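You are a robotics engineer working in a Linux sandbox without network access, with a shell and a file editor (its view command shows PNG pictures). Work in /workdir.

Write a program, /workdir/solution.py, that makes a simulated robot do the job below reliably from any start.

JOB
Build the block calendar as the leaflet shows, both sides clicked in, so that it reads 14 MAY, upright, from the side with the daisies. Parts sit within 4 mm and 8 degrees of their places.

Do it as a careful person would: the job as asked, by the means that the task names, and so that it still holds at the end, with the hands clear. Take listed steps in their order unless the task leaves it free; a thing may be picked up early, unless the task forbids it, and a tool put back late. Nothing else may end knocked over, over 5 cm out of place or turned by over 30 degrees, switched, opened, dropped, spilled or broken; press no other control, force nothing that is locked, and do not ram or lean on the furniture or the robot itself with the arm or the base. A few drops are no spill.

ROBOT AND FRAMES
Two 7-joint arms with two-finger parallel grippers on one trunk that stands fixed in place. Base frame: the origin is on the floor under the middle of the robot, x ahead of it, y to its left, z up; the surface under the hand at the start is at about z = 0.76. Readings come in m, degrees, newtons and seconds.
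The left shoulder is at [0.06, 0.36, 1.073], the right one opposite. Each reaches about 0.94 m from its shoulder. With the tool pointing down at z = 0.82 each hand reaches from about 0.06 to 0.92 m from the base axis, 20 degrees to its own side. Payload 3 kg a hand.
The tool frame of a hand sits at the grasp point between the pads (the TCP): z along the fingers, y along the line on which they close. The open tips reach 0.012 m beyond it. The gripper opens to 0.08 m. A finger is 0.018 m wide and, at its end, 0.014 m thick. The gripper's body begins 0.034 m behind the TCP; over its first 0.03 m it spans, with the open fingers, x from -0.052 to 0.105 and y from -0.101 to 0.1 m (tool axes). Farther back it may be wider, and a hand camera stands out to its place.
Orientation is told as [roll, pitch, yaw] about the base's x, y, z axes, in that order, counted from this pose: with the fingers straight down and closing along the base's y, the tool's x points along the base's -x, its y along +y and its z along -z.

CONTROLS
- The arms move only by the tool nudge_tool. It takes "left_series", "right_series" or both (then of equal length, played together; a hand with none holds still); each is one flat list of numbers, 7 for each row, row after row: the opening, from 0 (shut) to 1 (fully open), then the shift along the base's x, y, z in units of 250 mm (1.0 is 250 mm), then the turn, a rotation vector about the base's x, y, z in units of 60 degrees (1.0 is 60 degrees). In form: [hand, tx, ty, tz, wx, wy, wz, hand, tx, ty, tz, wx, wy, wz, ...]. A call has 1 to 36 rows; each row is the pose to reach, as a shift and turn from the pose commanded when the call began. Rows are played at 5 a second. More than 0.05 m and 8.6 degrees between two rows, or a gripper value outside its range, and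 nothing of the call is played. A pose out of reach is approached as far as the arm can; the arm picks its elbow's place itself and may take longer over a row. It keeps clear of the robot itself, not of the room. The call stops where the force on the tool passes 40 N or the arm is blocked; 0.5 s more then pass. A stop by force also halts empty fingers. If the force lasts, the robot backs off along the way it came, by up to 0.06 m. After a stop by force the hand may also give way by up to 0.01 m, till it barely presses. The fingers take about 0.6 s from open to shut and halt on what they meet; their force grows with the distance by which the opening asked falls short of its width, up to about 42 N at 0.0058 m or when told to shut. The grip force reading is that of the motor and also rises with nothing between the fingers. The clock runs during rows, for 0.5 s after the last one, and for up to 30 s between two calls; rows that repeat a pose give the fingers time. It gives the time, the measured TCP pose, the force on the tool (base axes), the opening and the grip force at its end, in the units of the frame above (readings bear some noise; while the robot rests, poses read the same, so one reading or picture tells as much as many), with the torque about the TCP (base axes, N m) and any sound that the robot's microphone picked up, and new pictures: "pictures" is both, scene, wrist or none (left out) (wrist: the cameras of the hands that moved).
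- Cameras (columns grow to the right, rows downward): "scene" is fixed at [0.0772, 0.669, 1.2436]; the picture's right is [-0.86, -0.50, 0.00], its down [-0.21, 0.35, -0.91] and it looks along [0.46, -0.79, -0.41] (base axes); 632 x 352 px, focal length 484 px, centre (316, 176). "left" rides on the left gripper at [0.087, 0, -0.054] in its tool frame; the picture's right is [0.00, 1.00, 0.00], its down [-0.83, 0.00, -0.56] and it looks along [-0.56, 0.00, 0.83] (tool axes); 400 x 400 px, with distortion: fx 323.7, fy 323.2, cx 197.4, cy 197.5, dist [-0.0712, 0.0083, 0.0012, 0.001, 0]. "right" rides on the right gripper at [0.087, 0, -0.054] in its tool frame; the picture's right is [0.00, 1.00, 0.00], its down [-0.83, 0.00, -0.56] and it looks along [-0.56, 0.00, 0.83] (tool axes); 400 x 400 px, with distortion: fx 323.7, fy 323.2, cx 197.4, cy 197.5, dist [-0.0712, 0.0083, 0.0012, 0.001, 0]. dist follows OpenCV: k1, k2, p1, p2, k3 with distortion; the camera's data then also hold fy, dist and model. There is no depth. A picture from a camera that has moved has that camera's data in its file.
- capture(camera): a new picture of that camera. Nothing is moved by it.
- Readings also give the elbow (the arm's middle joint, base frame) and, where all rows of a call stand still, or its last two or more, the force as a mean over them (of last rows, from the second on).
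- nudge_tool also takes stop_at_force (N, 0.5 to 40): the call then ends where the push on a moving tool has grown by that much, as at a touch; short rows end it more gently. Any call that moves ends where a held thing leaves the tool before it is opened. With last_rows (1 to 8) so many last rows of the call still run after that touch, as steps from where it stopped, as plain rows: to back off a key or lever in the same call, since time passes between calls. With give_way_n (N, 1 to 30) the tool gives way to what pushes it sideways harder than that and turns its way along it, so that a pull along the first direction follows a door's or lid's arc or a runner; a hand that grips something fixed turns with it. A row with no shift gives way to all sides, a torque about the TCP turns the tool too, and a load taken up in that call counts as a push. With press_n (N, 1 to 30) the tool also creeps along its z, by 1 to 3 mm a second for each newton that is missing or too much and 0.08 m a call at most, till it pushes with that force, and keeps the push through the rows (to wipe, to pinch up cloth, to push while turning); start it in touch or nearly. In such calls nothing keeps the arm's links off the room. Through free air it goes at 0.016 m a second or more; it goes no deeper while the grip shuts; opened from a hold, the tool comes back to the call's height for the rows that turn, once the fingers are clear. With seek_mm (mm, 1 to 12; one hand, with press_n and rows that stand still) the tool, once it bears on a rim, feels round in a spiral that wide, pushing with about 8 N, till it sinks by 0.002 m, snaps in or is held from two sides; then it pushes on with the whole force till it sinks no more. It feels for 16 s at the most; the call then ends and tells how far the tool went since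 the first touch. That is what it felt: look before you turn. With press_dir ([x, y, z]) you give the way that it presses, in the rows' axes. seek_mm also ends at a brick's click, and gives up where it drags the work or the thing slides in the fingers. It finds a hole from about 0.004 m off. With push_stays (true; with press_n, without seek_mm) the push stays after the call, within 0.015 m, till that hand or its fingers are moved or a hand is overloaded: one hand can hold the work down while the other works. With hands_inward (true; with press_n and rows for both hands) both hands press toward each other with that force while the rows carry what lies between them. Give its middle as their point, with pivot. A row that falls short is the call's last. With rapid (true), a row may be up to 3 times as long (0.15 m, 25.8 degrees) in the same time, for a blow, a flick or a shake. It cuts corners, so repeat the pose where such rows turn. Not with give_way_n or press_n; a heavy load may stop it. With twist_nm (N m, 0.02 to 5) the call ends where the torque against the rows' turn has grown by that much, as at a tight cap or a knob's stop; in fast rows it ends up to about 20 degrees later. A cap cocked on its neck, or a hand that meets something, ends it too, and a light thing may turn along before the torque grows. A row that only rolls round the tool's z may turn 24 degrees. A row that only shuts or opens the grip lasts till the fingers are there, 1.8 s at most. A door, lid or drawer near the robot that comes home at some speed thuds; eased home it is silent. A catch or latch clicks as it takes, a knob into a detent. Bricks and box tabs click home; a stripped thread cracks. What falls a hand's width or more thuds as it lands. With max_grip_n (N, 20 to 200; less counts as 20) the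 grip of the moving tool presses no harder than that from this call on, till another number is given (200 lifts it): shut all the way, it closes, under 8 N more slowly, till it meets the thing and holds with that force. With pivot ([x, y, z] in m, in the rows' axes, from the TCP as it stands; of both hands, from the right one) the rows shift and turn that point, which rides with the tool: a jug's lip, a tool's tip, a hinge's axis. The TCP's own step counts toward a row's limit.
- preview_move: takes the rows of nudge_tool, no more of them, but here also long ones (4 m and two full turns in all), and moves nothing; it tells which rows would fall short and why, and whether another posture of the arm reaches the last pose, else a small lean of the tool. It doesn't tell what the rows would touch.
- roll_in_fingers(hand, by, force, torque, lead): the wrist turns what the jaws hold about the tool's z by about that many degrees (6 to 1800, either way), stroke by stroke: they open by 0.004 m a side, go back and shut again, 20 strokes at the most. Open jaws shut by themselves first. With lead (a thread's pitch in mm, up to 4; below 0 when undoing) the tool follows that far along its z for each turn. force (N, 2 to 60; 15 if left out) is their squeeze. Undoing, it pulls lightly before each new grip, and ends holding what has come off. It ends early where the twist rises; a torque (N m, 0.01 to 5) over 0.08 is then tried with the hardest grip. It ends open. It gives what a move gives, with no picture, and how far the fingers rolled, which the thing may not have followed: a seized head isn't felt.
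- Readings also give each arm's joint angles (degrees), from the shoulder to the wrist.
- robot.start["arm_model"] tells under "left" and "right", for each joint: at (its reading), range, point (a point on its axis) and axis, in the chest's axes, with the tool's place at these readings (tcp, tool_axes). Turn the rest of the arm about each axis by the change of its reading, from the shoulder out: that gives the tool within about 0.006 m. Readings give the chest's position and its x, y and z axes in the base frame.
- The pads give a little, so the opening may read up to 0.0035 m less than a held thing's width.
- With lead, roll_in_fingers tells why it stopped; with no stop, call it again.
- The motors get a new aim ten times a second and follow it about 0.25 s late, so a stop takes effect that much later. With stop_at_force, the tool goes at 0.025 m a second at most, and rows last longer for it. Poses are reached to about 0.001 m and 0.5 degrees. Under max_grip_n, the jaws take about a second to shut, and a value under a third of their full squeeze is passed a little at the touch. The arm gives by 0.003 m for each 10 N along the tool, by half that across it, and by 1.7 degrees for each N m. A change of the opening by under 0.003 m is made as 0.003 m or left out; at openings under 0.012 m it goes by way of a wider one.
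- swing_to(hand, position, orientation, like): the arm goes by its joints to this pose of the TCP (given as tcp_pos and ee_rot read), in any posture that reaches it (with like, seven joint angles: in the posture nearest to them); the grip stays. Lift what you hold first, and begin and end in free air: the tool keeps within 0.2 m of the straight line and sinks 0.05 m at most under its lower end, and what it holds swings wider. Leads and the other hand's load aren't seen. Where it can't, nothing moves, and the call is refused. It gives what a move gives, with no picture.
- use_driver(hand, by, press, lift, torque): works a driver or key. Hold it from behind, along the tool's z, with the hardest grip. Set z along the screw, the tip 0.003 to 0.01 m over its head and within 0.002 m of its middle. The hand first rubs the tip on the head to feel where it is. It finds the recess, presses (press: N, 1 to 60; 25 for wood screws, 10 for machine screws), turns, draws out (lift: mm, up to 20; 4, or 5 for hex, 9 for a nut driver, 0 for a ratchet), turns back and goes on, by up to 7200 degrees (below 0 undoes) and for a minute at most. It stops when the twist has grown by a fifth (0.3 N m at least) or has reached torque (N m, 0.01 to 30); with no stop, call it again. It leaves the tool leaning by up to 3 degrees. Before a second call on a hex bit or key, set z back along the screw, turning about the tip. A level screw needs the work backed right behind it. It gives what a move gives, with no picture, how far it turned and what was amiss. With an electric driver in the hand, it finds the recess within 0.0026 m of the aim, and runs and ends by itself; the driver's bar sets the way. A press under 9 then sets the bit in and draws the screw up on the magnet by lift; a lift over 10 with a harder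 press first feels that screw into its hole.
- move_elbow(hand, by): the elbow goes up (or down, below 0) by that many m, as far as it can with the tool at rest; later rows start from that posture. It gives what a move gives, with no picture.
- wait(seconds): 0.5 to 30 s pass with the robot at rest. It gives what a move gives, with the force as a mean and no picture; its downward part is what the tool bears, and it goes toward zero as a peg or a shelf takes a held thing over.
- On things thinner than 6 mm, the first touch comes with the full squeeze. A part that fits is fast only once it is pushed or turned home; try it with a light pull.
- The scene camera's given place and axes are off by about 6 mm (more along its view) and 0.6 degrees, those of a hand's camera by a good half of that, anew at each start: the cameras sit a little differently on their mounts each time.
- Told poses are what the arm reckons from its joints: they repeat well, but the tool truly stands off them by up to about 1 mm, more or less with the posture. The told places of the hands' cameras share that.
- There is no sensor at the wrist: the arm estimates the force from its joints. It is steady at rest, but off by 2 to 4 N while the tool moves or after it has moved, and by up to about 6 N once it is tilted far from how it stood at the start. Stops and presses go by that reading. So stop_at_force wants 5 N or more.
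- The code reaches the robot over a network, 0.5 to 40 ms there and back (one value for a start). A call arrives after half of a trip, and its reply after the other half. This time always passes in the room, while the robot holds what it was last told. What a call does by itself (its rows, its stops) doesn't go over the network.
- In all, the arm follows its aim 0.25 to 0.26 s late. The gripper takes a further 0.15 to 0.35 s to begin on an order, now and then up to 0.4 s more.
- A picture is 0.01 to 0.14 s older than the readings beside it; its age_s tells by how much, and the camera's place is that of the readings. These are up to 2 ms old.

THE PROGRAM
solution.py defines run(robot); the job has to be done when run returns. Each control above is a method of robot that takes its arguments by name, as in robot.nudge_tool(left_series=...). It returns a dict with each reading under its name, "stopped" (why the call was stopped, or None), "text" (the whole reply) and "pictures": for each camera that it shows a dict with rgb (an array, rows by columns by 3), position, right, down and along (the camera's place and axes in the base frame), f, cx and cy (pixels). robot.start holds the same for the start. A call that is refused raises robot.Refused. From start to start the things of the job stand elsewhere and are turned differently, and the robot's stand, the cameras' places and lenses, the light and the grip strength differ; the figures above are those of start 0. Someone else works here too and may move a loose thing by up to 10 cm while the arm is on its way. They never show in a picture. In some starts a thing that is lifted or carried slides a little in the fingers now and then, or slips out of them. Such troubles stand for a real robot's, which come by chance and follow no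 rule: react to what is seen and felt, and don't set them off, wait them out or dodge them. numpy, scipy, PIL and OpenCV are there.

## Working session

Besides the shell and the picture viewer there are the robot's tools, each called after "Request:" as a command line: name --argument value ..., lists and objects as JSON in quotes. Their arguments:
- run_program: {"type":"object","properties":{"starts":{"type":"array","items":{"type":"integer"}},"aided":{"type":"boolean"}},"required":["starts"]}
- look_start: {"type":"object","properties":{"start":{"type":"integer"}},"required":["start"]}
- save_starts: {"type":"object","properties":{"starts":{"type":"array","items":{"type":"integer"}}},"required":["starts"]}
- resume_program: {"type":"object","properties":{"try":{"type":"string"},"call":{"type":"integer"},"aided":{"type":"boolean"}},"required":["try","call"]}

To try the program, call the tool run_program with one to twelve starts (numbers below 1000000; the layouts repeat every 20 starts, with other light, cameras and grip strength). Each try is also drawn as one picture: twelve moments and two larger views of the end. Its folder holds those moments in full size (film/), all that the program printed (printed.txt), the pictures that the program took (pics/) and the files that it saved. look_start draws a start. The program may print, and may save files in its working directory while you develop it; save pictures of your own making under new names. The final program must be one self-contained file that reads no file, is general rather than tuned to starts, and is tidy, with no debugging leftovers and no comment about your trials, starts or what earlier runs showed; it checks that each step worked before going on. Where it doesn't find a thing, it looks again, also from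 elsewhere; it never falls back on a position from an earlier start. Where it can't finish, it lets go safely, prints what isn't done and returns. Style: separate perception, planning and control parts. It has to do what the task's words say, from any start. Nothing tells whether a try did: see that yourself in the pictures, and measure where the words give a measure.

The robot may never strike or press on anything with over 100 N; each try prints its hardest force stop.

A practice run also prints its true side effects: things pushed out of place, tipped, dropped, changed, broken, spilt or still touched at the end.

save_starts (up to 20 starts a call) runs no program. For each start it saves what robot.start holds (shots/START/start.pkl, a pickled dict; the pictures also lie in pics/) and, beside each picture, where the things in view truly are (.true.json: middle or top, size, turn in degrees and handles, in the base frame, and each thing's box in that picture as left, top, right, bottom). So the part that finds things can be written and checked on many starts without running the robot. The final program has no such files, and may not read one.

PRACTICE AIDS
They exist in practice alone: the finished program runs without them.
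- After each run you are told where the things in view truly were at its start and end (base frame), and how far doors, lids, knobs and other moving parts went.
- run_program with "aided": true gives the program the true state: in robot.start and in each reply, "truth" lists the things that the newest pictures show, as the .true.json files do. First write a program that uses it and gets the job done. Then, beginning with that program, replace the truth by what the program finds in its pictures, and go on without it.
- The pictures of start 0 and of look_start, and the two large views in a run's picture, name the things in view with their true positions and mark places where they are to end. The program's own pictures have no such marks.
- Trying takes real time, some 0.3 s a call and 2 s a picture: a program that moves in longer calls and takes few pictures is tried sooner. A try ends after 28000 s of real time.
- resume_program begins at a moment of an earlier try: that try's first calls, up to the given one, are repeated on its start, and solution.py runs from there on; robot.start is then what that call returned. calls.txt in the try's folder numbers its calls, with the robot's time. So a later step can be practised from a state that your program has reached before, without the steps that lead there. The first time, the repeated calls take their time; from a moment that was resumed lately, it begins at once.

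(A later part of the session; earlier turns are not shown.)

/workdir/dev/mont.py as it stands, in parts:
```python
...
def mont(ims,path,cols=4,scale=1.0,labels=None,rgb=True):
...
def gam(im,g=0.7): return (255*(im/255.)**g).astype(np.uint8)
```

```bash
cd /workdir; cat src/15_parts.py src/20_percept.py
```

```text
def slotted_shape(blocks, slots):
    """A shape whose first block has two slots, given as spans, side by side along x."""
    x0, x1, y0, y1, z0, z1 = blocks[0]
    left, right = slots
    solids = [(x0, x1, y0, left[2], z0, z1), (x0, x1, left[3], y1, z0, z1),
              (x0, left[0], y0, y1, z0, z1), (left[1], right[0], y0, y1, z0, z1),
              (right[1], x1, y0, y1, z0, z1)] + blocks[1:]
    edges = [edge for block in blocks + slots for edge in block_edges(block)]
    return Shape(blocks, edges, solids)


def side_shape():
    """A side with its short tab below and its long, bevelled tab above."""
    half = [(12, -37.6), (12, -27.25), (21, -27.25), (21, 27.25), (12, 27.25), (12, 38.9),
            (10.7, 40.25)]
    outline = half + [(-y, z) for y, z in reversed(half)]
    return Shape([(-4, 4, -21, 21, -27.25, 27.25), (-4, 4, -12, 12, -37.6, 40.25)],
                 prism_edges(outline, 0, -4, 4))


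class Part:
    """A thing with a shape and a colour.

    place: where it belongs, in millimetres from the middle of the plinth's top
    marks: what is printed on its faces as (glyph, outward normal, the glyph's up)
    Seen from the daisies, a part in its place has x to the right, y to the back and z up.
    """

    def __init__(self, name, shape, colour, place=(0, 0, 0), marks=()):
        self.name, self.shape, self.colour, self.marks = name, shape, colour, marks
        self.place = pose(np.array(place) * MM)

    def variants(self, frame):
        """All poses that serve as well as this one."""
        return [frame] if self.marks else [frame @ same for same in self.shape.symmetries]

    def nearest_variant(self, frame, other):
        return min(self.variants(frame), key=lambda option: distance_and_angle(option, other)[1])


def cube_marks(front, right, back, left, top, bottom):
    return [(front, -EY, EZ), (right, EX, EZ), (back, EY, EZ), (left, -EX, EZ),
            (top, EZ, EY), (bottom, -EZ, -EY)]


SIDE = side_shape()
BAR = Shape([(-38, 38, -6, 6, -6, 6)])
CUBE = Shape([(-19, 19, -19, 19, -19, 19)])
SLAB = slotted_shape([(-58, 58, -25, 25, -5, 5)],
                     [(x - 4.7, x + 4.7, -12.6, 12.6, -5, 5) for x in (-43, 43)])
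BASE = slotted_shape([(-58, 58, -38, 38, -16, 0), (-37.5, 37.5, 27.5, 33.8, 0, 12)],
                     [(x - 4.5, x + 4.5, -4.5, 20.5, -10.5, 0) for x in (-43, 43)])

PLINTH = Part("plinth", BASE, "wood")
LEFT_SIDE = Part("left side", SIDE, "cream", (-43, 8, 27.25))
RIGHT_SIDE = Part("right side", SIDE, "cream", (43, 8, 27.25))
GREEN_BAR = Part("green bar", BAR, "green", (0, 21.3, 6))
ORANGE_BAR = Part("orange bar", BAR, "orange", (0, 9.2, 6))
YELLOW_BAR = Part("yellow bar", BAR, "yellow", (0, -2.9, 6),
                  [("MAY", -EY, EZ), ("JUNE", EZ, EY), ("JULY", EY, EZ), ("AUGUST", -EZ, -EY)])
PINK_CUBE = Part("pink cube", CUBE, "pink", (-19.5, 8.5, 31), cube_marks(*"167208"))
BLUE_CUBE = Part("blue cube", CUBE, "blue", (19.5, 8.5, 31), cube_marks(*"401235"))
ROOF = Part("roof", SLAB, "wood", (0, 8, 59.5))
STEPS = [RIGHT_SIDE, LEFT_SIDE, GREEN_BAR, ORANGE_BAR, YELLOW_BAR, PINK_CUBE, BLUE_CUBE, ROOF]

# The work board has its origin in the middle of its top, x to the right and y to the back.
# The rack that holds the sides is a part of it, and the leaflet leans behind its back edge.
TABLE_HEIGHT = 0.76
BOARD_SIZE = np.array([620, 260, 6]) * MM
BOARD = Shape([(-310, 310, -130, 130, -6, 0)])
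RACK = Shape([(-38, 38, -25, 25, -14, 0)])
RACK_ON_BOARD = pose(np.array([-200, 70, 14]) * MM)
RACK_SEATS = [pose(np.array([x, 0, 27.25]) * MM) for x in (23, -23)]
LEAFLET = Boxes.between([(-211, 211, 0, 60, 0, 298)]).moved(
    pose(np.array([0, 134, -6]) * MM, turn(EX, -26.8)))
GIFT_BOX = Part("gift box", Shape([(-65.5, 65.5, -65.5, 65.5, -97, -26),
                                   (-69.5, 69.5, -69.5, 69.5, -26, 0)]), "purple")

# The hand in the tool's frame: palm, the block opposite the camera, camera, strut and wrist.
TOOL_DOWN = np.diag([-1.0, 1.0, -1.0])
FINGER_REACH = 12 * MM
FINGER_THICKNESS = 14 * MM
WIDEST_GAP = 80 * MM
HAND_BODY = Boxes.between([
    (-20, 20, -101, 101, -44, -34), (-22.5, 22.5, -102, 102, -55, -44),
    (-24.5, 24.5, -103, 103, -65, -55), (-27, 27, -103, 103, -76, -65),
    (-32, 32, -104, 104, -110, -76), (-52, -29, -16, 16, -80, -44.5),
    (78, 106, -15, 15, -64, -46), (76, 113, -15, 15, -85, -57), (30, 78, -6, 6, -102, -74),
    (-48, 48, -88, 88, -140, -106), (-55, 55, -55, 55, -290, -140)])


def finger_boxes(gap):
    """Both fingers at an opening; the tips' corners are rounded."""
    inner = gap / 2 / MM
    finger = [(6, 0, 14, 8, 12), (9, 0, 14, -7, 10), (10.5, 4, 20, -18, -7),
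              (11, 10, 26, -34, -18)]
    return Boxes.between([(-half, half, side * (inner + y0), side * (inner + y1), z0, z1)
                          for side in (-1, 1) for half, y0, y1, z0, z1 in finger])


def hand_boxes(gap):
    return Boxes.union([HAND_BODY, finger_boxes(gap)])


class Scene:
    """What is known about the things on the table."""

    def __init__(self, board):
        self.board = board
        self.rack = board @ RACK_ON_BOARD
        self.poses = {}
        self.built = []

    @property
    def floor(self):
        return self.board[2, 3]

    def place(self, part):
        return self.poses[PLINTH] @ part.place

    def move_plinth(self, frame):
        """Notes the plinth's pose; what is built on it goes along."""
        for part in self.built:
            self.poses[part] = frame @ inverse(self.poses[PLINTH]) @ self.poses[part]
        self.poses[PLINTH] = frame

    def things(self, without=(), field="blocks"):
        """The rack and the loose things."""
        return Boxes.union([RACK.blocks.moved(self.rack)]
                           + [getattr(part.shape, field).moved(frame)
                              for part, frame in self.poses.items() if part not in without])

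    def surroundings(self):
        """The table, the board, the leaflet and room for whatever stands behind the board."""
        zones = [(-900, 900, -145, 900, -60, -6), (-900, 211, 160, 900, -6, 130),
                 (211, 900, 300 if GIFT_BOX in self.poses else 155, 900, -6, 130)]
        fixed = Boxes.union([BOARD.blocks, LEAFLET, Boxes.between(zones)]).moved(self.board)
        if GIFT_BOX not in self.poses:
            return fixed
        bow = Boxes.between([(-50, 50, -50, 50, 0, 28)]).moved(self.poses[GIFT_BOX])
        return Boxes.union([fixed, bow])

    def obstacles(self, without=()):
        return Boxes.union([self.surroundings(), self.things(without)])


# ======================================================================================
# Perception
# ======================================================================================

# Colours as (log red/green, log blue/green), with their spread along and across the hue.
COLOURS = {
    "teal": (-0.42, -0.10, 0.11, 0.08), "cream": (0.05, -0.12, 0.10, 0.07),
    "wood": (0.24, -0.39, 0.11, 0.06), "green": (-0.39, -0.62, 0.18, 0.10),
    "orange": (0.46, -0.76, 0.15, 0.08), "yellow": (0.15, -1.05, 0.28, 0.09),
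    "pink": (0.47, 0.04, 0.14, 0.08), "blue": (-0.46, 0.30, 0.14, 0.08),
    "purple": (0.42, 0.68, 0.22, 0.10),
}


class Picture:
    """A picture of a hand's camera, freed of distortion."""

    def __init__(self, shot, mount, tool, gap):
        lens = np.array([[shot["f"], 0, shot["cx"]], [0, shot.get("fy", shot["f"]), shot["cy"]],
                         [0, 0, 1.0]])
        height, width = shot["rgb"].shape[:2]
        maps = cv2.initUndistortRectifyMap(lens, np.array(shot.get("dist", np.zeros(5))), None,
                                           lens, (width, height), cv2.CV_32FC1)
        self.rgb = cv2.remap(shot["rgb"].astype(np.float32), *maps, cv2.INTER_CUBIC,
                             borderMode=cv2.BORDER_REPLICATE).clip(0, 255)
        axes = np.column_stack([shot["right"], shot["down"], shot["along"]])
        self.told = pose(shot["position"], Rotation.from_matrix(axes).as_matrix())
        self.lens, self.size, self.tool, self.mount = lens, np.array([width, height]), tool, mount
        self.fingers = finger_boxes(gap).moved(tool)
        self._likeness = None

    @property
    def camera(self):
        return self.told @ self.mount.correction

    def homogeneous(self, points):
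        camera = self.camera
        return (np.asarray(points) - camera[:3, 3]) @ camera[:3, :3] @ self.lens.T

    def project(self, points):
        scaled = self.homogeneous(points)
        return scaled[..., :2] / np.maximum(scaled[..., 2:], 1e-3)

    def on_plane(self, pixels, height):
        """Where the pixels' rays meet the level plane at that height."""
        camera = self.camera
        rays = np.insert(pixels, 2, 1.0, axis=1) @ np.linalg.inv(self.lens).T @ camera[:3, :3].T
        return camera[:3, 3] + rays * ((height - camera[2, 3]) / np.minimum(rays[:, 2:], -1e-3))

    def shows(self, points, blockers=None, border=3):
        """Tells for each point whether it is in the picture and not hidden."""
        pixels = self.project(points)
        seen = ((pixels > border) & (pixels < self.size - 1 - border)).all(1)
        hiders = [self.fingers.grown(self.mount.slack)] + ([blockers] if blockers else [])
        seen[seen] = ~Boxes.union(hiders).hide(points[seen], self.camera[:3, 3])
        return seen

    def likeness(self, colour):
        """For each pixel, how probable it is that it has that colour."""
        if self._likeness is None:
            self._likeness = classify_colours(self.rgb)
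        return self._likeness[colour]


def sample(image, pixels, interpolation=cv2.INTER_LINEAR):
    """The image's values at an array of pixels that has at least two leading axes."""
    grid = pixels.reshape(len(pixels), -1, 2).astype(np.float32)
    values = cv2.remap(image, grid, None, interpolation, borderMode=cv2.BORDER_REPLICATE)
    return values.reshape(pixels.shape[:-1] + image.shape[2:])


def classify_colours(rgb):
    """The colours' probabilities in a picture, whose cast is judged by the board's teal."""
    smooth = np.sqrt(cv2.GaussianBlur(rgb * rgb, (0, 0), 1.2))
    logs = np.log(smooth + 4)
    chroma = np.dstack([logs[..., 0] - logs[..., 1], logs[..., 2] - logs[..., 1]])
    cast = chroma - np.float32(COLOURS["teal"][:2])
    board = (np.abs(cast) < 0.2).all(2) & (smooth[..., 1] > 25) & (smooth[..., 1] < 245)
    if board.sum() > 3000:
        chroma -= 0.7 * np.median(cast[board], axis=0)
    noise = (2.5 / (smooth[..., 1] + 4)) ** 2
    glare = 0.1 * np.clip((smooth.max(2) - 235) / 20, 0, 1)
    scores = {}
    for name, (red, blue, along, across) in COLOURS.items():
        hue = unit(np.float32([red, blue]))
        offset = chroma - np.float32([red, blue])
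        radial, lateral = offset @ hue, offset @ np.float32([-hue[1], hue[0]])
        misfit = (radial ** 2 / (along ** 2 + noise + glare * (radial < 0) * (red ** 2 + blue ** 2))
                  + lateral ** 2 / (across ** 2 + noise + 0.1 * glare))
        scores[name] = (1 + misfit / 8) ** -5
    total = sum(scores.values()) + 0.002
    return {name: (score / total).astype(np.float32) for name, score in scores.items()}


def spread(shift, spin, axes=np.eye(3)):
    """The uncertainty of a pose: millimetres along and degrees about the given axes."""
    scales = np.concatenate([np.broadcast_to(shift, 3) * MM, np.radians(np.broadcast_to(spin, 3))])
    return np.kron(np.eye(2), axes) * scales


class Traces:
    """The contrast across short pieces of a shape's edges, as the pictures show it."""

    STEP = 0.5
    PIECE = 14
    SAMPLES = np.linspace(-0.9, 0.9, 9)

    def __init__(self, shape, frame, pictures, blockers, reach):
        self.offsets = np.arange(-reach, reach + self.STEP / 2, self.STEP)
        blockers = Boxes.union([shape.solids.moved(frame), blockers])
        found = [self._trace(shape, frame, picture, blockers) for picture in pictures]
        self.slopes, self.contrast, self.weights = (np.concatenate(field) for field in zip(*found))

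    def _trace(self, shape, frame, picture, blockers):
        ends = apply(frame, shape.edges)
        lengths = np.linalg.norm(np.diff(picture.project(ends), axis=1)[:, 0], axis=1)
        lengths[(picture.homogeneous(ends)[..., 2] < 0.01).any(1)] = 0
        counts = np.where(lengths < 7, 0, np.clip(np.round(lengths / self.PIECE), 1, 30))
        edge = np.repeat(np.arange(len(ends)), counts.astype(int))
        rank = np.arange(len(edge)) - np.searchsorted(edge, edge)
        share = (1 - 4 / lengths[edge]) / counts[edge]
        along = (2 / lengths[edge])[:, None] + share[:, None] * (
            rank[:, None] + 0.5 + self.SAMPLES / 2)
        points = ends[edge, :1] + along[..., None] * np.diff(ends, axis=1)[edge]
        seen = picture.shows(points[:, ::4].reshape(-1, 3), blockers).reshape(-1, 3).all(1)
        points = points[seen]
        if not len(points):
            return np.zeros((0, 6)), np.zeros((0, len(self.offsets))), np.zeros(0)

        pixels = picture.project(points)
        way = pixels[:, -1] - pixels[:, 0]
        length = np.linalg.norm(way, axis=1)
        normal = way[:, ::-1] * (-1, 1) / length[:, None]
        steps = np.arange(-2, len(self.offsets) + 2) * self.STEP + self.offsets[0]
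        grid = pixels[:, :, None] + normal[:, None, None] * steps[:, None]
        profile = sample(picture.rgb, grid).mean(1)
        change = np.linalg.norm(profile[:, 4:] - profile[:, :-4], axis=2)
        contrast = change / (3.0 + 0.02 * profile[:, 2:-2].mean(2))

        middle = points[:, len(self.SAMPLES) // 2]
        nudged = picture.project(middle[:, None] + np.eye(3) * 1e-5)
        slope = ((nudged - picture.project(middle)[:, None]) @ normal[..., None])[..., 0] / 1e-5
        slopes = np.hstack([slope, np.cross(middle - frame[:3, 3], slope)])
        return slopes, contrast, np.minimum(length / self.PIECE, 1.2)

    def best_twist(self, uncertainty):
        """Tries a grid of poses for the one that lays the most edge on contrast."""
        effect = self.slopes @ uncertainty
        directions = np.linalg.svd(effect * self.weights[:, None], full_matrices=False)[2][:3]
        grids = []
        for direction in directions:
            pixels = max(np.percentile(np.abs(effect @ direction), 85), 1e-3)
            count = int(min(2.5 * pixels, self.offsets[-1]) / 1.2)
            grids.append(np.arange(-count, count + 1) * 1.2 / pixels)
        trials = np.stack(np.meshgrid(*grids), -1).reshape(-1, 3) @ directions
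        merit = np.pad(self.contrast / (self.contrast + 4), ((0, 0), (1, 1)), constant_values=0.2)
        index = (trials @ effect.T - self.offsets[0]) / self.STEP + 1.5
        index = np.clip(index, 0, merit.shape[1] - 1).astype(int)
        score = merit[np.arange(len(merit)), index] @ self.weights / self.weights.sum()
        return uncertainty @ trials[np.argmax(score - 0.004 * (trials ** 2).sum(1))]

    def matches(self, twist, tolerance):
        """For each piece the place and the strength of the peak that fits this twist best."""
        before, peak, after = self.contrast[:, :-2], self.contrast[:, 1:-1], self.contrast[:, 2:]
        places = self.offsets[1:-1] + self.STEP / 2 * (before - after) / np.minimum(
            before - 2 * peak + after, -1e-6)
        strength = np.where((peak > before) & (peak >= after), np.clip((peak - 1) / 2, 0, 1), 0)
        nearness = np.exp(-0.5 * ((places - (self.slopes @ twist)[:, None]) / tolerance) ** 2)
        best = np.arange(len(peak)), np.argmax(strength * np.sqrt(peak) * nearness, axis=1)
        return places[best], strength[best]


class Sighting:
    """A fitted pose. support: the share of the visible edges that the pictures bear out."""

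    def __init__(self, frame, support=0.0, length=0.0, information=np.zeros((6, 6))):
        self.pose, self.support, self.length, self.information = frame, support, length, information


def fit_edges(shape, guess, pictures, uncertainty, blockers, reach=14):
    """The pose near the guess at which the shape's edges lie on those in the pictures."""
    traces = Traces(shape, guess, pictures, blockers, reach)
    if len(traces.weights) < 6:
        return Sighting(guess)
    frame = twisted(guess, traces.best_twist(uncertainty))
    prior = np.linalg.inv(uncertainty @ uncertainty.T)
    for tolerance in (2.5, 1.5, 1.0):
        traces = Traces(shape, frame, pictures, blockers, 5)
        if len(traces.weights) < 6:
            return Sighting(guess)
        twist, drift = np.zeros(6), twist_between(guess, frame)
        for _ in range(4):
            places, strength = traces.matches(twist, tolerance)
            misfit = (places - traces.slopes @ twist) / tolerance
            weights = traces.weights * strength / (1 + (2 * misfit) ** 2) ** 1.5 / 0.6 ** 2
            information = traces.slopes.T @ (traces.slopes * weights[:, None])
            twist = np.linalg.solve(information + prior,
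                                    traces.slopes.T @ (weights * places) - prior @ drift)
        frame = twisted(frame, twist)
    borne_out = np.minimum(2 * strength, 1) * (np.abs(places - traces.slopes @ twist) < 1.0)
    length = traces.weights.sum()
    return Sighting(frame, borne_out @ traces.weights / length, length, information)


def colour_share(part, frame, pictures, blockers):
    """How much of what should be the part has its colour, and how much of it is in view."""
    points = apply(frame, part.shape.skin)
    values, in_view = [], 0.0
    for picture in pictures:
        seen = picture.shows(points, blockers)
        if seen.any():
            values.append(sample(picture.likeness(part.colour), picture.project(points[seen])[None]))
            in_view = max(in_view, seen.mean())
    return (float(np.hstack(values).mean()) if values else 0.0), in_view


def colour_candidates(part, rotation, floor, picture, allowed, count=4):
    """Poses of the part, resting in that rotation at any heading, that cover its colour."""
    shape, likeness = part.shape, picture.likeness(part.colour)
    pixels = np.argwhere(likeness[::2, ::2] > 0.3)[:, ::-1] * 2.0
    middle = rotation @ shape.blocks.centres[0]
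    centres = picture.on_plane(pixels, floor + shape.depth(rotation) + middle[2])
    pitch = max(2 * MM, np.sort(shape.half)[1] / 8)
    cells = np.unique(np.round(centres[allowed(centres), :2] / pitch), axis=0)
    if not len(cells):
        return []
    centres = np.insert(cells * pitch, 2, centres[0, 2], axis=1)
    about_upright = sum(abs((rotation @ same[:3, :3] @ rotation.T)[2, 2] - 1) < 0.01
                        for same in shape.symmetries)
    period = 360 / about_upright
    headings = np.arange(0, period, 6.0)
    base = picture.homogeneous(centres).astype(np.float32)
    scores = np.zeros((len(centres), len(headings)))
    for column, angle in enumerate(headings):
        offsets = (shape.skin - shape.blocks.centres[0]) @ (turn(EZ, angle) @ rotation).T
        scaled = base[:, None] + (offsets @ picture.camera[:3, :3] @ picture.lens.T).astype("f4")
        pixels = scaled[..., :2] / scaled[..., 2:]
        inside = ((pixels > 0) & (pixels < picture.size - 1)).all(2)
        scores[:, column] = np.where(inside, sample(likeness, pixels), 0.25).mean(1)
    found = []
    while len(found) < count and scores.max() > 0.4:
        row, column = np.unravel_index(scores.argmax(), scores.shape)
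        turned = turn(EZ, headings[column]) @ rotation
        found.append(pose(centres[row] - turned @ shape.blocks.centres[0], turned))
        near = np.linalg.norm(centres - centres[row], axis=1) < shape.radius / 4
        alike = np.abs((headings - headings[column] + period / 2) % period - period / 2) < 15
        scores[np.ix_(near, alike)] = 0
    return found


def find_board(pictures):
    """The board's pose from the teal in the pictures, or None if its outline isn't whole."""
    pitch, height = 3 * MM, TABLE_HEIGHT + BOARD_SIZE[2]
    x, y = np.meshgrid(np.arange(0.1, 1.2, pitch), np.arange(-0.8, 0.8, pitch), indexing="ij")
    points = np.stack([x, y, np.full_like(x, height)], -1)
    teal = np.zeros(x.shape, np.float32)
    for picture in pictures:
        seen = picture.shows(points.reshape(-1, 3)).reshape(x.shape)
        teal = np.maximum(teal, seen * sample(picture.likeness("teal"), picture.project(points)))
    mask = cv2.morphologyEx(np.uint8(teal > 0.5), cv2.MORPH_OPEN, np.ones((5, 5), np.uint8))
    count, labels, stats, _ = cv2.connectedComponentsWithStats(mask)
    if count < 2:
        return None
    patch = points[labels == 1 + stats[1:, cv2.CC_STAT_AREA].argmax()][:, :2]
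    corners = cv2.boxPoints(cv2.minAreaRect(np.float32(patch / MM))) * MM
    short, long = sorted(np.diff(corners[:3], axis=0), key=np.linalg.norm)
    if np.abs(np.linalg.norm([long, short], axis=1) - BOARD_SIZE[:2]).max() > 0.025:
        return None
    right = unit(long) * -np.sign(long[1])
    return pose((*corners.mean(0), height), turn(EZ, heading(right)))
```

View /workdir/start0/pics/000_scene.png

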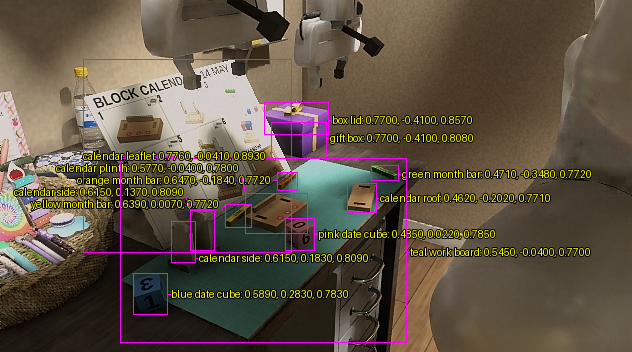

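```bash
cd /workdir; cat dev/mont.py dev/base2.py dev/rect.py; cat solution.py | tail -60; ls runs/005_start19 runs/005_start19/pics | head -50; python3 -c "
import pickle
s=pickle.load(open('shots/0/start.pkl','rb'))
print(s.keys()); print(s['arm_model']['left']); print({k:(v if k!='rgb' else v.shape) for k,v in s['pictures']['left'].items()})"; cat shots/0/pics/*scene*.true.json | head -c 2500
```

```text
import cv2,numpy as np
def mont(ims,path,cols=4,scale=1.0,labels=None,rgb=True):
    out=[]
    for i,im in enumerate(ims):
        im=np.ascontiguousarray(im[:,:,::-1] if (rgb and im.ndim==3) else im)
        if im.ndim==2: im=cv2.cvtColor(im,cv2.COLOR_GRAY2BGR)
        if scale!=1: im=cv2.resize(im,None,fx=scale,fy=scale,interpolation=cv2.INTER_CUBIC if scale>1 else cv2.INTER_AREA)
        cv2.putText(im,str(labels[i] if labels else i),(3,14),0,0.5,(0,255,255),1)
        out.append(im)
    h=max(i.shape[0] for i in out); w=max(i.shape[1] for i in out)
    out=[cv2.copyMakeBorder(i,0,h-i.shape[0],0,w-i.shape[1],0) for i in out]
    while len(out)%cols: out.append(np.zeros_like(out[0]))
    cv2.imwrite(path,np.vstack([np.hstack(out[i:i+cols]) for i in range(0,len(out),cols)]))
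def gam(im,g=0.7): return (255*(im/255.)**g).astype(np.uint8)
import pickle
R0=np.diag([-1.,1,-1])
CAMP=np.array([0.087,0,-0.054])
def rpy2R(rpy): return Rotation.from_euler('xyz',rpy,degrees=True).as_matrix()@R0
def R2rpy(R): return Rotation.from_matrix(R@R0.T).as_euler('xyz',degrees=True)
LOG=[]
class A:
    def __init__(s,robot,name): s.robot,s.name,s.r,s.o=robot,name,robot.start,1.0
    def T(s): return pose(s.r[s.name+'_tcp_pos'],rpy2R(s.r[s.name+'_ee_rot']))
    def show(s,tag):
        r=s.r;n=s.name
        print(tag,r['t'],r[n+'_tcp_pos'],r[n+'_ee_rot'],'F',r[n+'_force'],'M',r[n+'_moment'],'gap',r[n+'_finger_gap'],r[n+'_grasp_force'],r['stopped'],{k:v for k,v in r.items() if not k.startswith(('left','right','chest')) and k not in('t','text','stopped','pictures','truth')})
    def rows(s,rows,**k):
        s.r=s.robot.nudge_tool(**{s.name+'_series':[float(v) for r in rows for v in r]},**k); return s.r
    def go(s,p,rpy=None,step=.04,**k):
        T=s.T(); G=pose(p,T[:3,:3] if rpy is None else rpy2R(rpy)); tw=twist_between(T,G)
        n=int(max(1,np.ceil(np.linalg.norm(tw[:3])/step),np.ceil(np.degrees(np.linalg.norm(tw[3:]))/8)))
        return s.rows([np.r_[s.o,tw[:3]*i/n/.25,np.degrees(tw[3:])*i/n/60] for i in range(1,n+1)],**k)
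    def by(s,d,**k): return s.go(s.T()[:3,3]+d,**k)
    def grip(s,w,**k):
        s.o=w/.08; return s.rows([np.r_[s.o,np.zeros(6)]],**k)
    def snap(s,tag):
        c=s.robot.capture(camera=s.name); r=s.r;h=s.name
        LOG.append(dict(tag=tag,hand=h,pic=c['pictures'][h],truth=c.get('truth'),tcp=r[h+'_tcp_pos'],rot=r[h+'_ee_rot'],q=r[h+'_joint angles'],gap=r[h+'_finger_gap'],other={k:v for k,v in r.items() if k not in('pictures','truth','text')}))
        pickle.dump(LOG,open('log.pkl','wb')); return c
import numpy as np,cv2
def proj(pic,X):
    X=np.asarray(X,float); d=X-pic['position']
    z=d@pic['along']; x=d@pic['right']/z; y=d@pic['down']/z
    k1,k2,p1,p2,k3=pic.get('dist',np.zeros(5)); r2=x*x+y*y; k=1+k1*r2+k2*r2*r2+k3*r2**3
    xd=x*k+2*p1*x*y+p2*(r2+2*x*x); yd=y*k+p1*(r2+2*y*y)+2*p2*x*y
    return np.stack([pic['f']*xd+pic['cx'],pic.get('fy',pic['f'])*yd+pic['cy']],-1)
def rect(pic,o,u,v,w,h,s=6,grid=True):
    a,b=np.meshgrid((np.arange(w*s)+.5)/s-w/2,(np.arange(h*s)+.5)/s-h/2)
    X=np.array(o)+a[...,None]*np.array(u)/1000+b[...,None]*np.array(v)/1000
    p=proj(pic,X).astype(np.float32)
    im=cv2.remap(pic['rgb'],p[...,0],p[...,1],cv2.INTER_CUBIC)
    im=(255*(im/255.)**.7).astype(np.uint8)
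    if grid:
        for i in range(-100,101,10):
            for j in range(-100,101,10):
                cv2.circle(im,(int((i+w/2)*s),int((j+h/2)*s)),1 if i or j else 3,(0,0,255),-1)
    return im


def unit(vector):
    return vector / np.linalg.norm(vector)


def box_corners(low, high):
    return np.array(list(itertools.product(*zip(low, high))), float)


def prism_edges(outline, axis, low, high):
    """The edges of an outline that is drawn out from low to high along an axis."""
    ends = [np.insert(np.array(outline, float), axis, level, axis=1) for level in (low, high)]
    rims = [(end[i - 1], end[i]) for end in ends for i in range(len(outline))]
    return rims + list(zip(*ends))


def rectangle(x0, x1, y0, y1):
    return [(x0, y0), (x1, y0), (x1, y1), (x0, y1)]
import pickle
R0=np.diag([-1.,1,-1])
CAMP=np.array([0.087,0,-0.054])
def rpy2R(rpy): return Rotation.from_euler('xyz',rpy,degrees=True).as_matrix()@R0
def R2rpy(R): return Rotation.from_matrix(R@R0.T).as_euler('xyz',degrees=True)
LOG=[]
class A:
    def __init__(s,robot,name): s.robot,s.name,s.r,s.o=robot,name,robot.start,1.0
    def T(s): return pose(s.r[s.name+'_tcp_pos'],rpy2R(s.r[s.name+'_ee_rot']))
    def show(s,tag):
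        r=s.r;n=s.name
        print(tag,r['t'],r[n+'_tcp_pos'],r[n+'_ee_rot'],'F',r[n+'_force'],'M',r[n+'_moment'],'gap',r[n+'_finger_gap'],r[n+'_grasp_force'],r['stopped'],{k:v for k,v in r.items() if not k.startswith(('left','right','chest')) and k not in('t','text','stopped','pictures','truth')})
    def rows(s,rows,**k):
        s.r=s.robot.nudge_tool(**{s.name+'_series':[float(v) for r in rows for v in r]},**k); return s.r
    def go(s,p,rpy=None,step=.04,**k):
        T=s.T(); G=pose(p,T[:3,:3] if rpy is None else rpy2R(rpy)); tw=twist_between(T,G)
        n=int(max(1,np.ceil(np.linalg.norm(tw[:3])/step),np.ceil(np.degrees(np.linalg.norm(tw[3:]))/8)))
        return s.rows([np.r_[s.o,tw[:3]*i/n/.25,np.degrees(tw[3:])*i/n/60] for i in range(1,n+1)],**k)
    def by(s,d,**k): return s.go(s.T()[:3,3]+d,**k)
    def grip(s,w,**k):
        s.o=w/.08; return s.rows([np.r_[s.o,np.zeros(6)]],**k)
    def snap(s,tag):
        c=s.robot.capture(camera=s.name); r=s.r;h=s.name
        LOG.append(dict(tag=tag,hand=h,pic=c['pictures'][h],truth=c.get('truth'),tcp=r[h+'_tcp_pos'],rot=r[h+'_ee_rot'],q=r[h+'_joint angles'],gap=r[h+'_finger_gap'],other={k:v for k,v in r.items() if k not in('pictures','truth','text')}))
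        pickle.dump(LOG,open('log.pkl','wb')); return c
def run(robot):
    L,R=A(robot,'left'),A(robot,'right')
    def err(a,G): t=twist_between(G,a.T()); return ' '.join('%5.1f'%v for v in np.r_[t[:3]*1000,np.degrees(t[3:])])
    def goto(a,G,hold=0,step=.04):
        tw=twist_between(a.T(),G); n=int(max(1,np.ceil(np.linalg.norm(tw[:3])/step),np.ceil(np.degrees(np.linalg.norm(tw[3:]))/8)))
        a.rows([np.r_[a.o,tw[:3]*min(i,n)/n/.25,np.degrees(tw[3:])*min(i,n)/n/60] for i in range(1,n+1+hold)])
    L.go([.45,.45,1.05]);
    for a,p,rpy in [(R,[.6,-.04,.95],[0,0,90]),(R,[.75,0,.95],[0,-18,90])]:
        G=pose(p,rpy2R(rpy)); goto(a,shifted(G,[0,0,.04])); print('A',err(a,shifted(G,[0,0,.04])))
        goto(a,G); print('down',err(a,G))
        a.r=robot.wait(seconds=1); print('wait',err(a,G))
        for i in range(5): goto(a,G); print(' corr',err(a,G))
        for i in range(4): G=shifted(G,[0,0,-.004]); goto(a,G); print(' step',err(a,G))
        G=shifted(G,[0.002,0.002,0]); goto(a,G); print(' side',err(a,G))
        for i in range(3): goto(a,G); print(' corr',err(a,G))
        G=shifted(G,[0,0,-.06]); tw=twist_between(a.T(),G); a.rows([np.r_[1,tw[:3]*i/12/.25,0,0,0] for i in range(1,13)],stop_at_force=5); print(' guard',err(a,G),a.r['stopped'],a.r['right_force'],a.r['right_joint angles'])
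runs/005_start19:
calls.txt
film
film.png
log.pkl
pics
printed.txt
solution.py

runs/005_start19/pics:
000_left.json
000_left.png
000_right.json
000_right.png
000_scene.json
000_scene.png
005_left.json
005_left.png
010_left.json
010_left.png
015_left.json
015_left.png
020_left.json
020_left.png
025_left.json
025_left.png
030_left.json
030_left.png
034_left.json
034_left.png
039_left.json
039_left.png
046_left.json
046_left.png
051_left.json
051_left.png
055_left.json
055_left.png
060_left.json
060_left.png
065_left.json
065_left.png
069_left.json
069_left.png
074_left.json
074_left.png
078_left.json
078_left.png
083_left.json
083_left.png
dict_keys(['stopped', 'text', 't', 'left_tcp_pos', 'left_ee_rot', 'left_force', 'left_moment', 'left_finger_gap', 'left_grasp_force', 'left_joint angles', 'left_elbow', 'right_tcp_pos', 'right_ee_rot', 'right_force', 'right_moment', 'right_finger_gap', 'right_grasp_force', 'right_joint angles', 'right_elbow', 'chest position', 'chest axes', 'pictures', 'arm_model'])
{'at': [13.6, -12.27, 7.2, 126.64, 1.71, 65.62, 19.97], 'range': [[-164.0, 164.0], [-99.0, 99.0], [-164.0, 164.0], [6.0, 174.0], [-164.0, 164.0], [-33.0, 179.0], [-209.0, 119.0]], 'point': [[0.06, 0.36, 0.0], [0.06, 0.36, 0.0], [-0.0053, 0.3758, 0.3088], [0.07, 0.3469, 0.3262], [0.4299, 0.2138, 0.2422], [0.4299, 0.2138, 0.2422], [0.5125, 0.1838, 0.1351]], 'axis': [[0.0, 0.0, -1.0], [0.2351, 0.972, 0.0], [0.2065, -0.05, -0.9772], [0.3522, 0.9355, 0.0266], [-0.8557, 0.3104, 0.4141], [0.3408, 0.9402, -0.0006], [0.0016, 0.0, 1.0]], 'slides': [False, False, False, False, False, False, False], 'tcp': [0.5123, 0.1838, 0.0351], 'tool_axes': [[-1.0, -0.0009, 0.0016], [-0.0009, 1.0, 0.0], [-0.0016, 0.0, -1.0]]}
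{'position': array([0.4261, 0.1829, 1.1615]), 'right': array([-9.e-04,  1.e+00, -3.e-04]), 'down': array([0.8278, 0.001 , 0.561 ]), 'along': array([ 5.610e-01,  2.000e-04, -8.278e-01]), 'f': 323.7, 'cx': 197.4, 'cy': 197.5, 'fy': 323.2, 'dist': array([-0.0712,  0.0083,  0.0012,  0.001 ,  0.    ]), 'model': 'radial', 'age_s': 0.044, 'rgb': (400, 400, 3)}
{"time_s": 0.0, "things": [{"name": "green month bar", "centre": [0.471, -0.348, 0.772], "size": [0.076, 0.012, 0.012], "yaw": -19.0, "tilt": 0, "foot_top_z": [0.766, 0.778], "box": [371, 165, 398, 180]}, {"name": "orange month bar", "centre": [0.647, -0.184, 0.772], "size": [0.076, 0.012, 0.012], "yaw": -85.0, "tilt": 0, "foot_top_z": [0.766, 0.778], "box": [277, 172, 297, 190]}, {"name": "yellow month bar", "centre": [0.639, 0.007, 0.772], "size": [0.076, 0.012, 0.012], "yaw": -84.0, "tilt": 0, "foot_top_z": [0.766, 0.778], "box": [225, 204, 251, 227]}, {"name": "pink date cube", "centre": [0.485, 0.022, 0.785], "size": [0.038, 0.038, 0.038], "yaw": 163.0, "tilt": 0, "foot_top_z": [0.766, 0.804], "box": [285, 218, 314, 250]}, {"name": "blue date cube", "centre": [0.589, 0.283, 0.783], "size": [0.038, 0.038, 0.038], "yaw": 50.0, "tilt": 10, "foot_top_z": [0.76, 0.806], "box": [133, 273, 167, 314]}, {"name": "calendar roof", "centre": [0.462, -0.202, 0.771], "size": [0.116, 0.05, 0.01], "yaw": 108.0, "tilt": 0, "foot_top_z": [0.766, 0.776], "box": [347, 183, 376, 212]}, {"name": "calendar side", "centre": [0.615, 0.183, 0.809], "size": [0.008, 0.042, 0.078], "yaw": -90.0, "tilt": 0, "foot_top_z": [0.77, 0.847], "box": [171, 221, 195, 262]}, {"name": "calendar side", "centre": [0.615, 0.137, 0.809], "size": [0.008, 0.042, 0.078], "yaw": -90.0, "tilt": 0, "foot_top_z": [0.77, 0.847], "box": [190, 210, 214, 250]}, {"name": "calendar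 plinth", "centre": [0.577, -0.04, 0.78], "size": [0.116, 0.076, 0.028], "yaw": -90.0, "tilt": 0, "foot_top_z": [0.766, 0.794], "box": [245, 193, 307, 233]}, {"name": "teal work board", "centre": [0.545, -0.04, 0.77], "size": [0.62, 0.26, 0.02], "yaw": -90.0, "tilt": 0, "foot_top_z": [0.76, 0.78], "box": [120, 158, 406, 342]}, {"name": "calendar leaflet", "centre": [0.776, -0.041, 0.893], "size": [0.42, 0.193, 0.265], "yaw": -90.0, "tilt": 0, "foot_top_z": [0.76, 1.026], "box": [83, 59, 291, 252]}, {"name": "box lid", "centre": [0.77, -0.41, 0.857], "size": [0.139, 0.139, 0.052], "yaw": -90.0, "tilt": 0, "foot_top_z": [0.831, 0.883], "box": [264, 102, 328, 134]}, {"name": "blue card offcut", "centre": [0.81, -0.27, 0.76], "size": [0.07, 0.04, 0.001], "yaw": -28.0, "tilt": 0, "foot_top_z": [0.76, 0.761]}, {"name": "gift box", "centre": [0.77, -0.41, 0.808], "size": [0.131, 0.131, 0.097], "yaw": -90.0, "tilt": 0, "foot_top_z": [0.76, 0.857], "box": [271, 122, 326, 158]}, {"name": "long marker cap", "centre": [0.771, 0.282, 0.775], "s
```

```bash
cd /workdir; python3 -c "
import pickle,sys
sys.path.insert(0,'dev')
from mont import *
L=pickle.load(open('runs/005_start19/log.pkl','rb'))
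mont([gam(L[i]['pic']['rgb']) for i in (0,3,8,11,14,18,19,20)],'dev/m.png',4,0.75,[L[i]['tag'] for i in (0,3,8,11,14,18,19,20)])
"; python3 -c "
import cv2; print(cv2.imread('/workdir/dev/leaf.png').shape)"
```

```text
(1920, 1920, 3)
```

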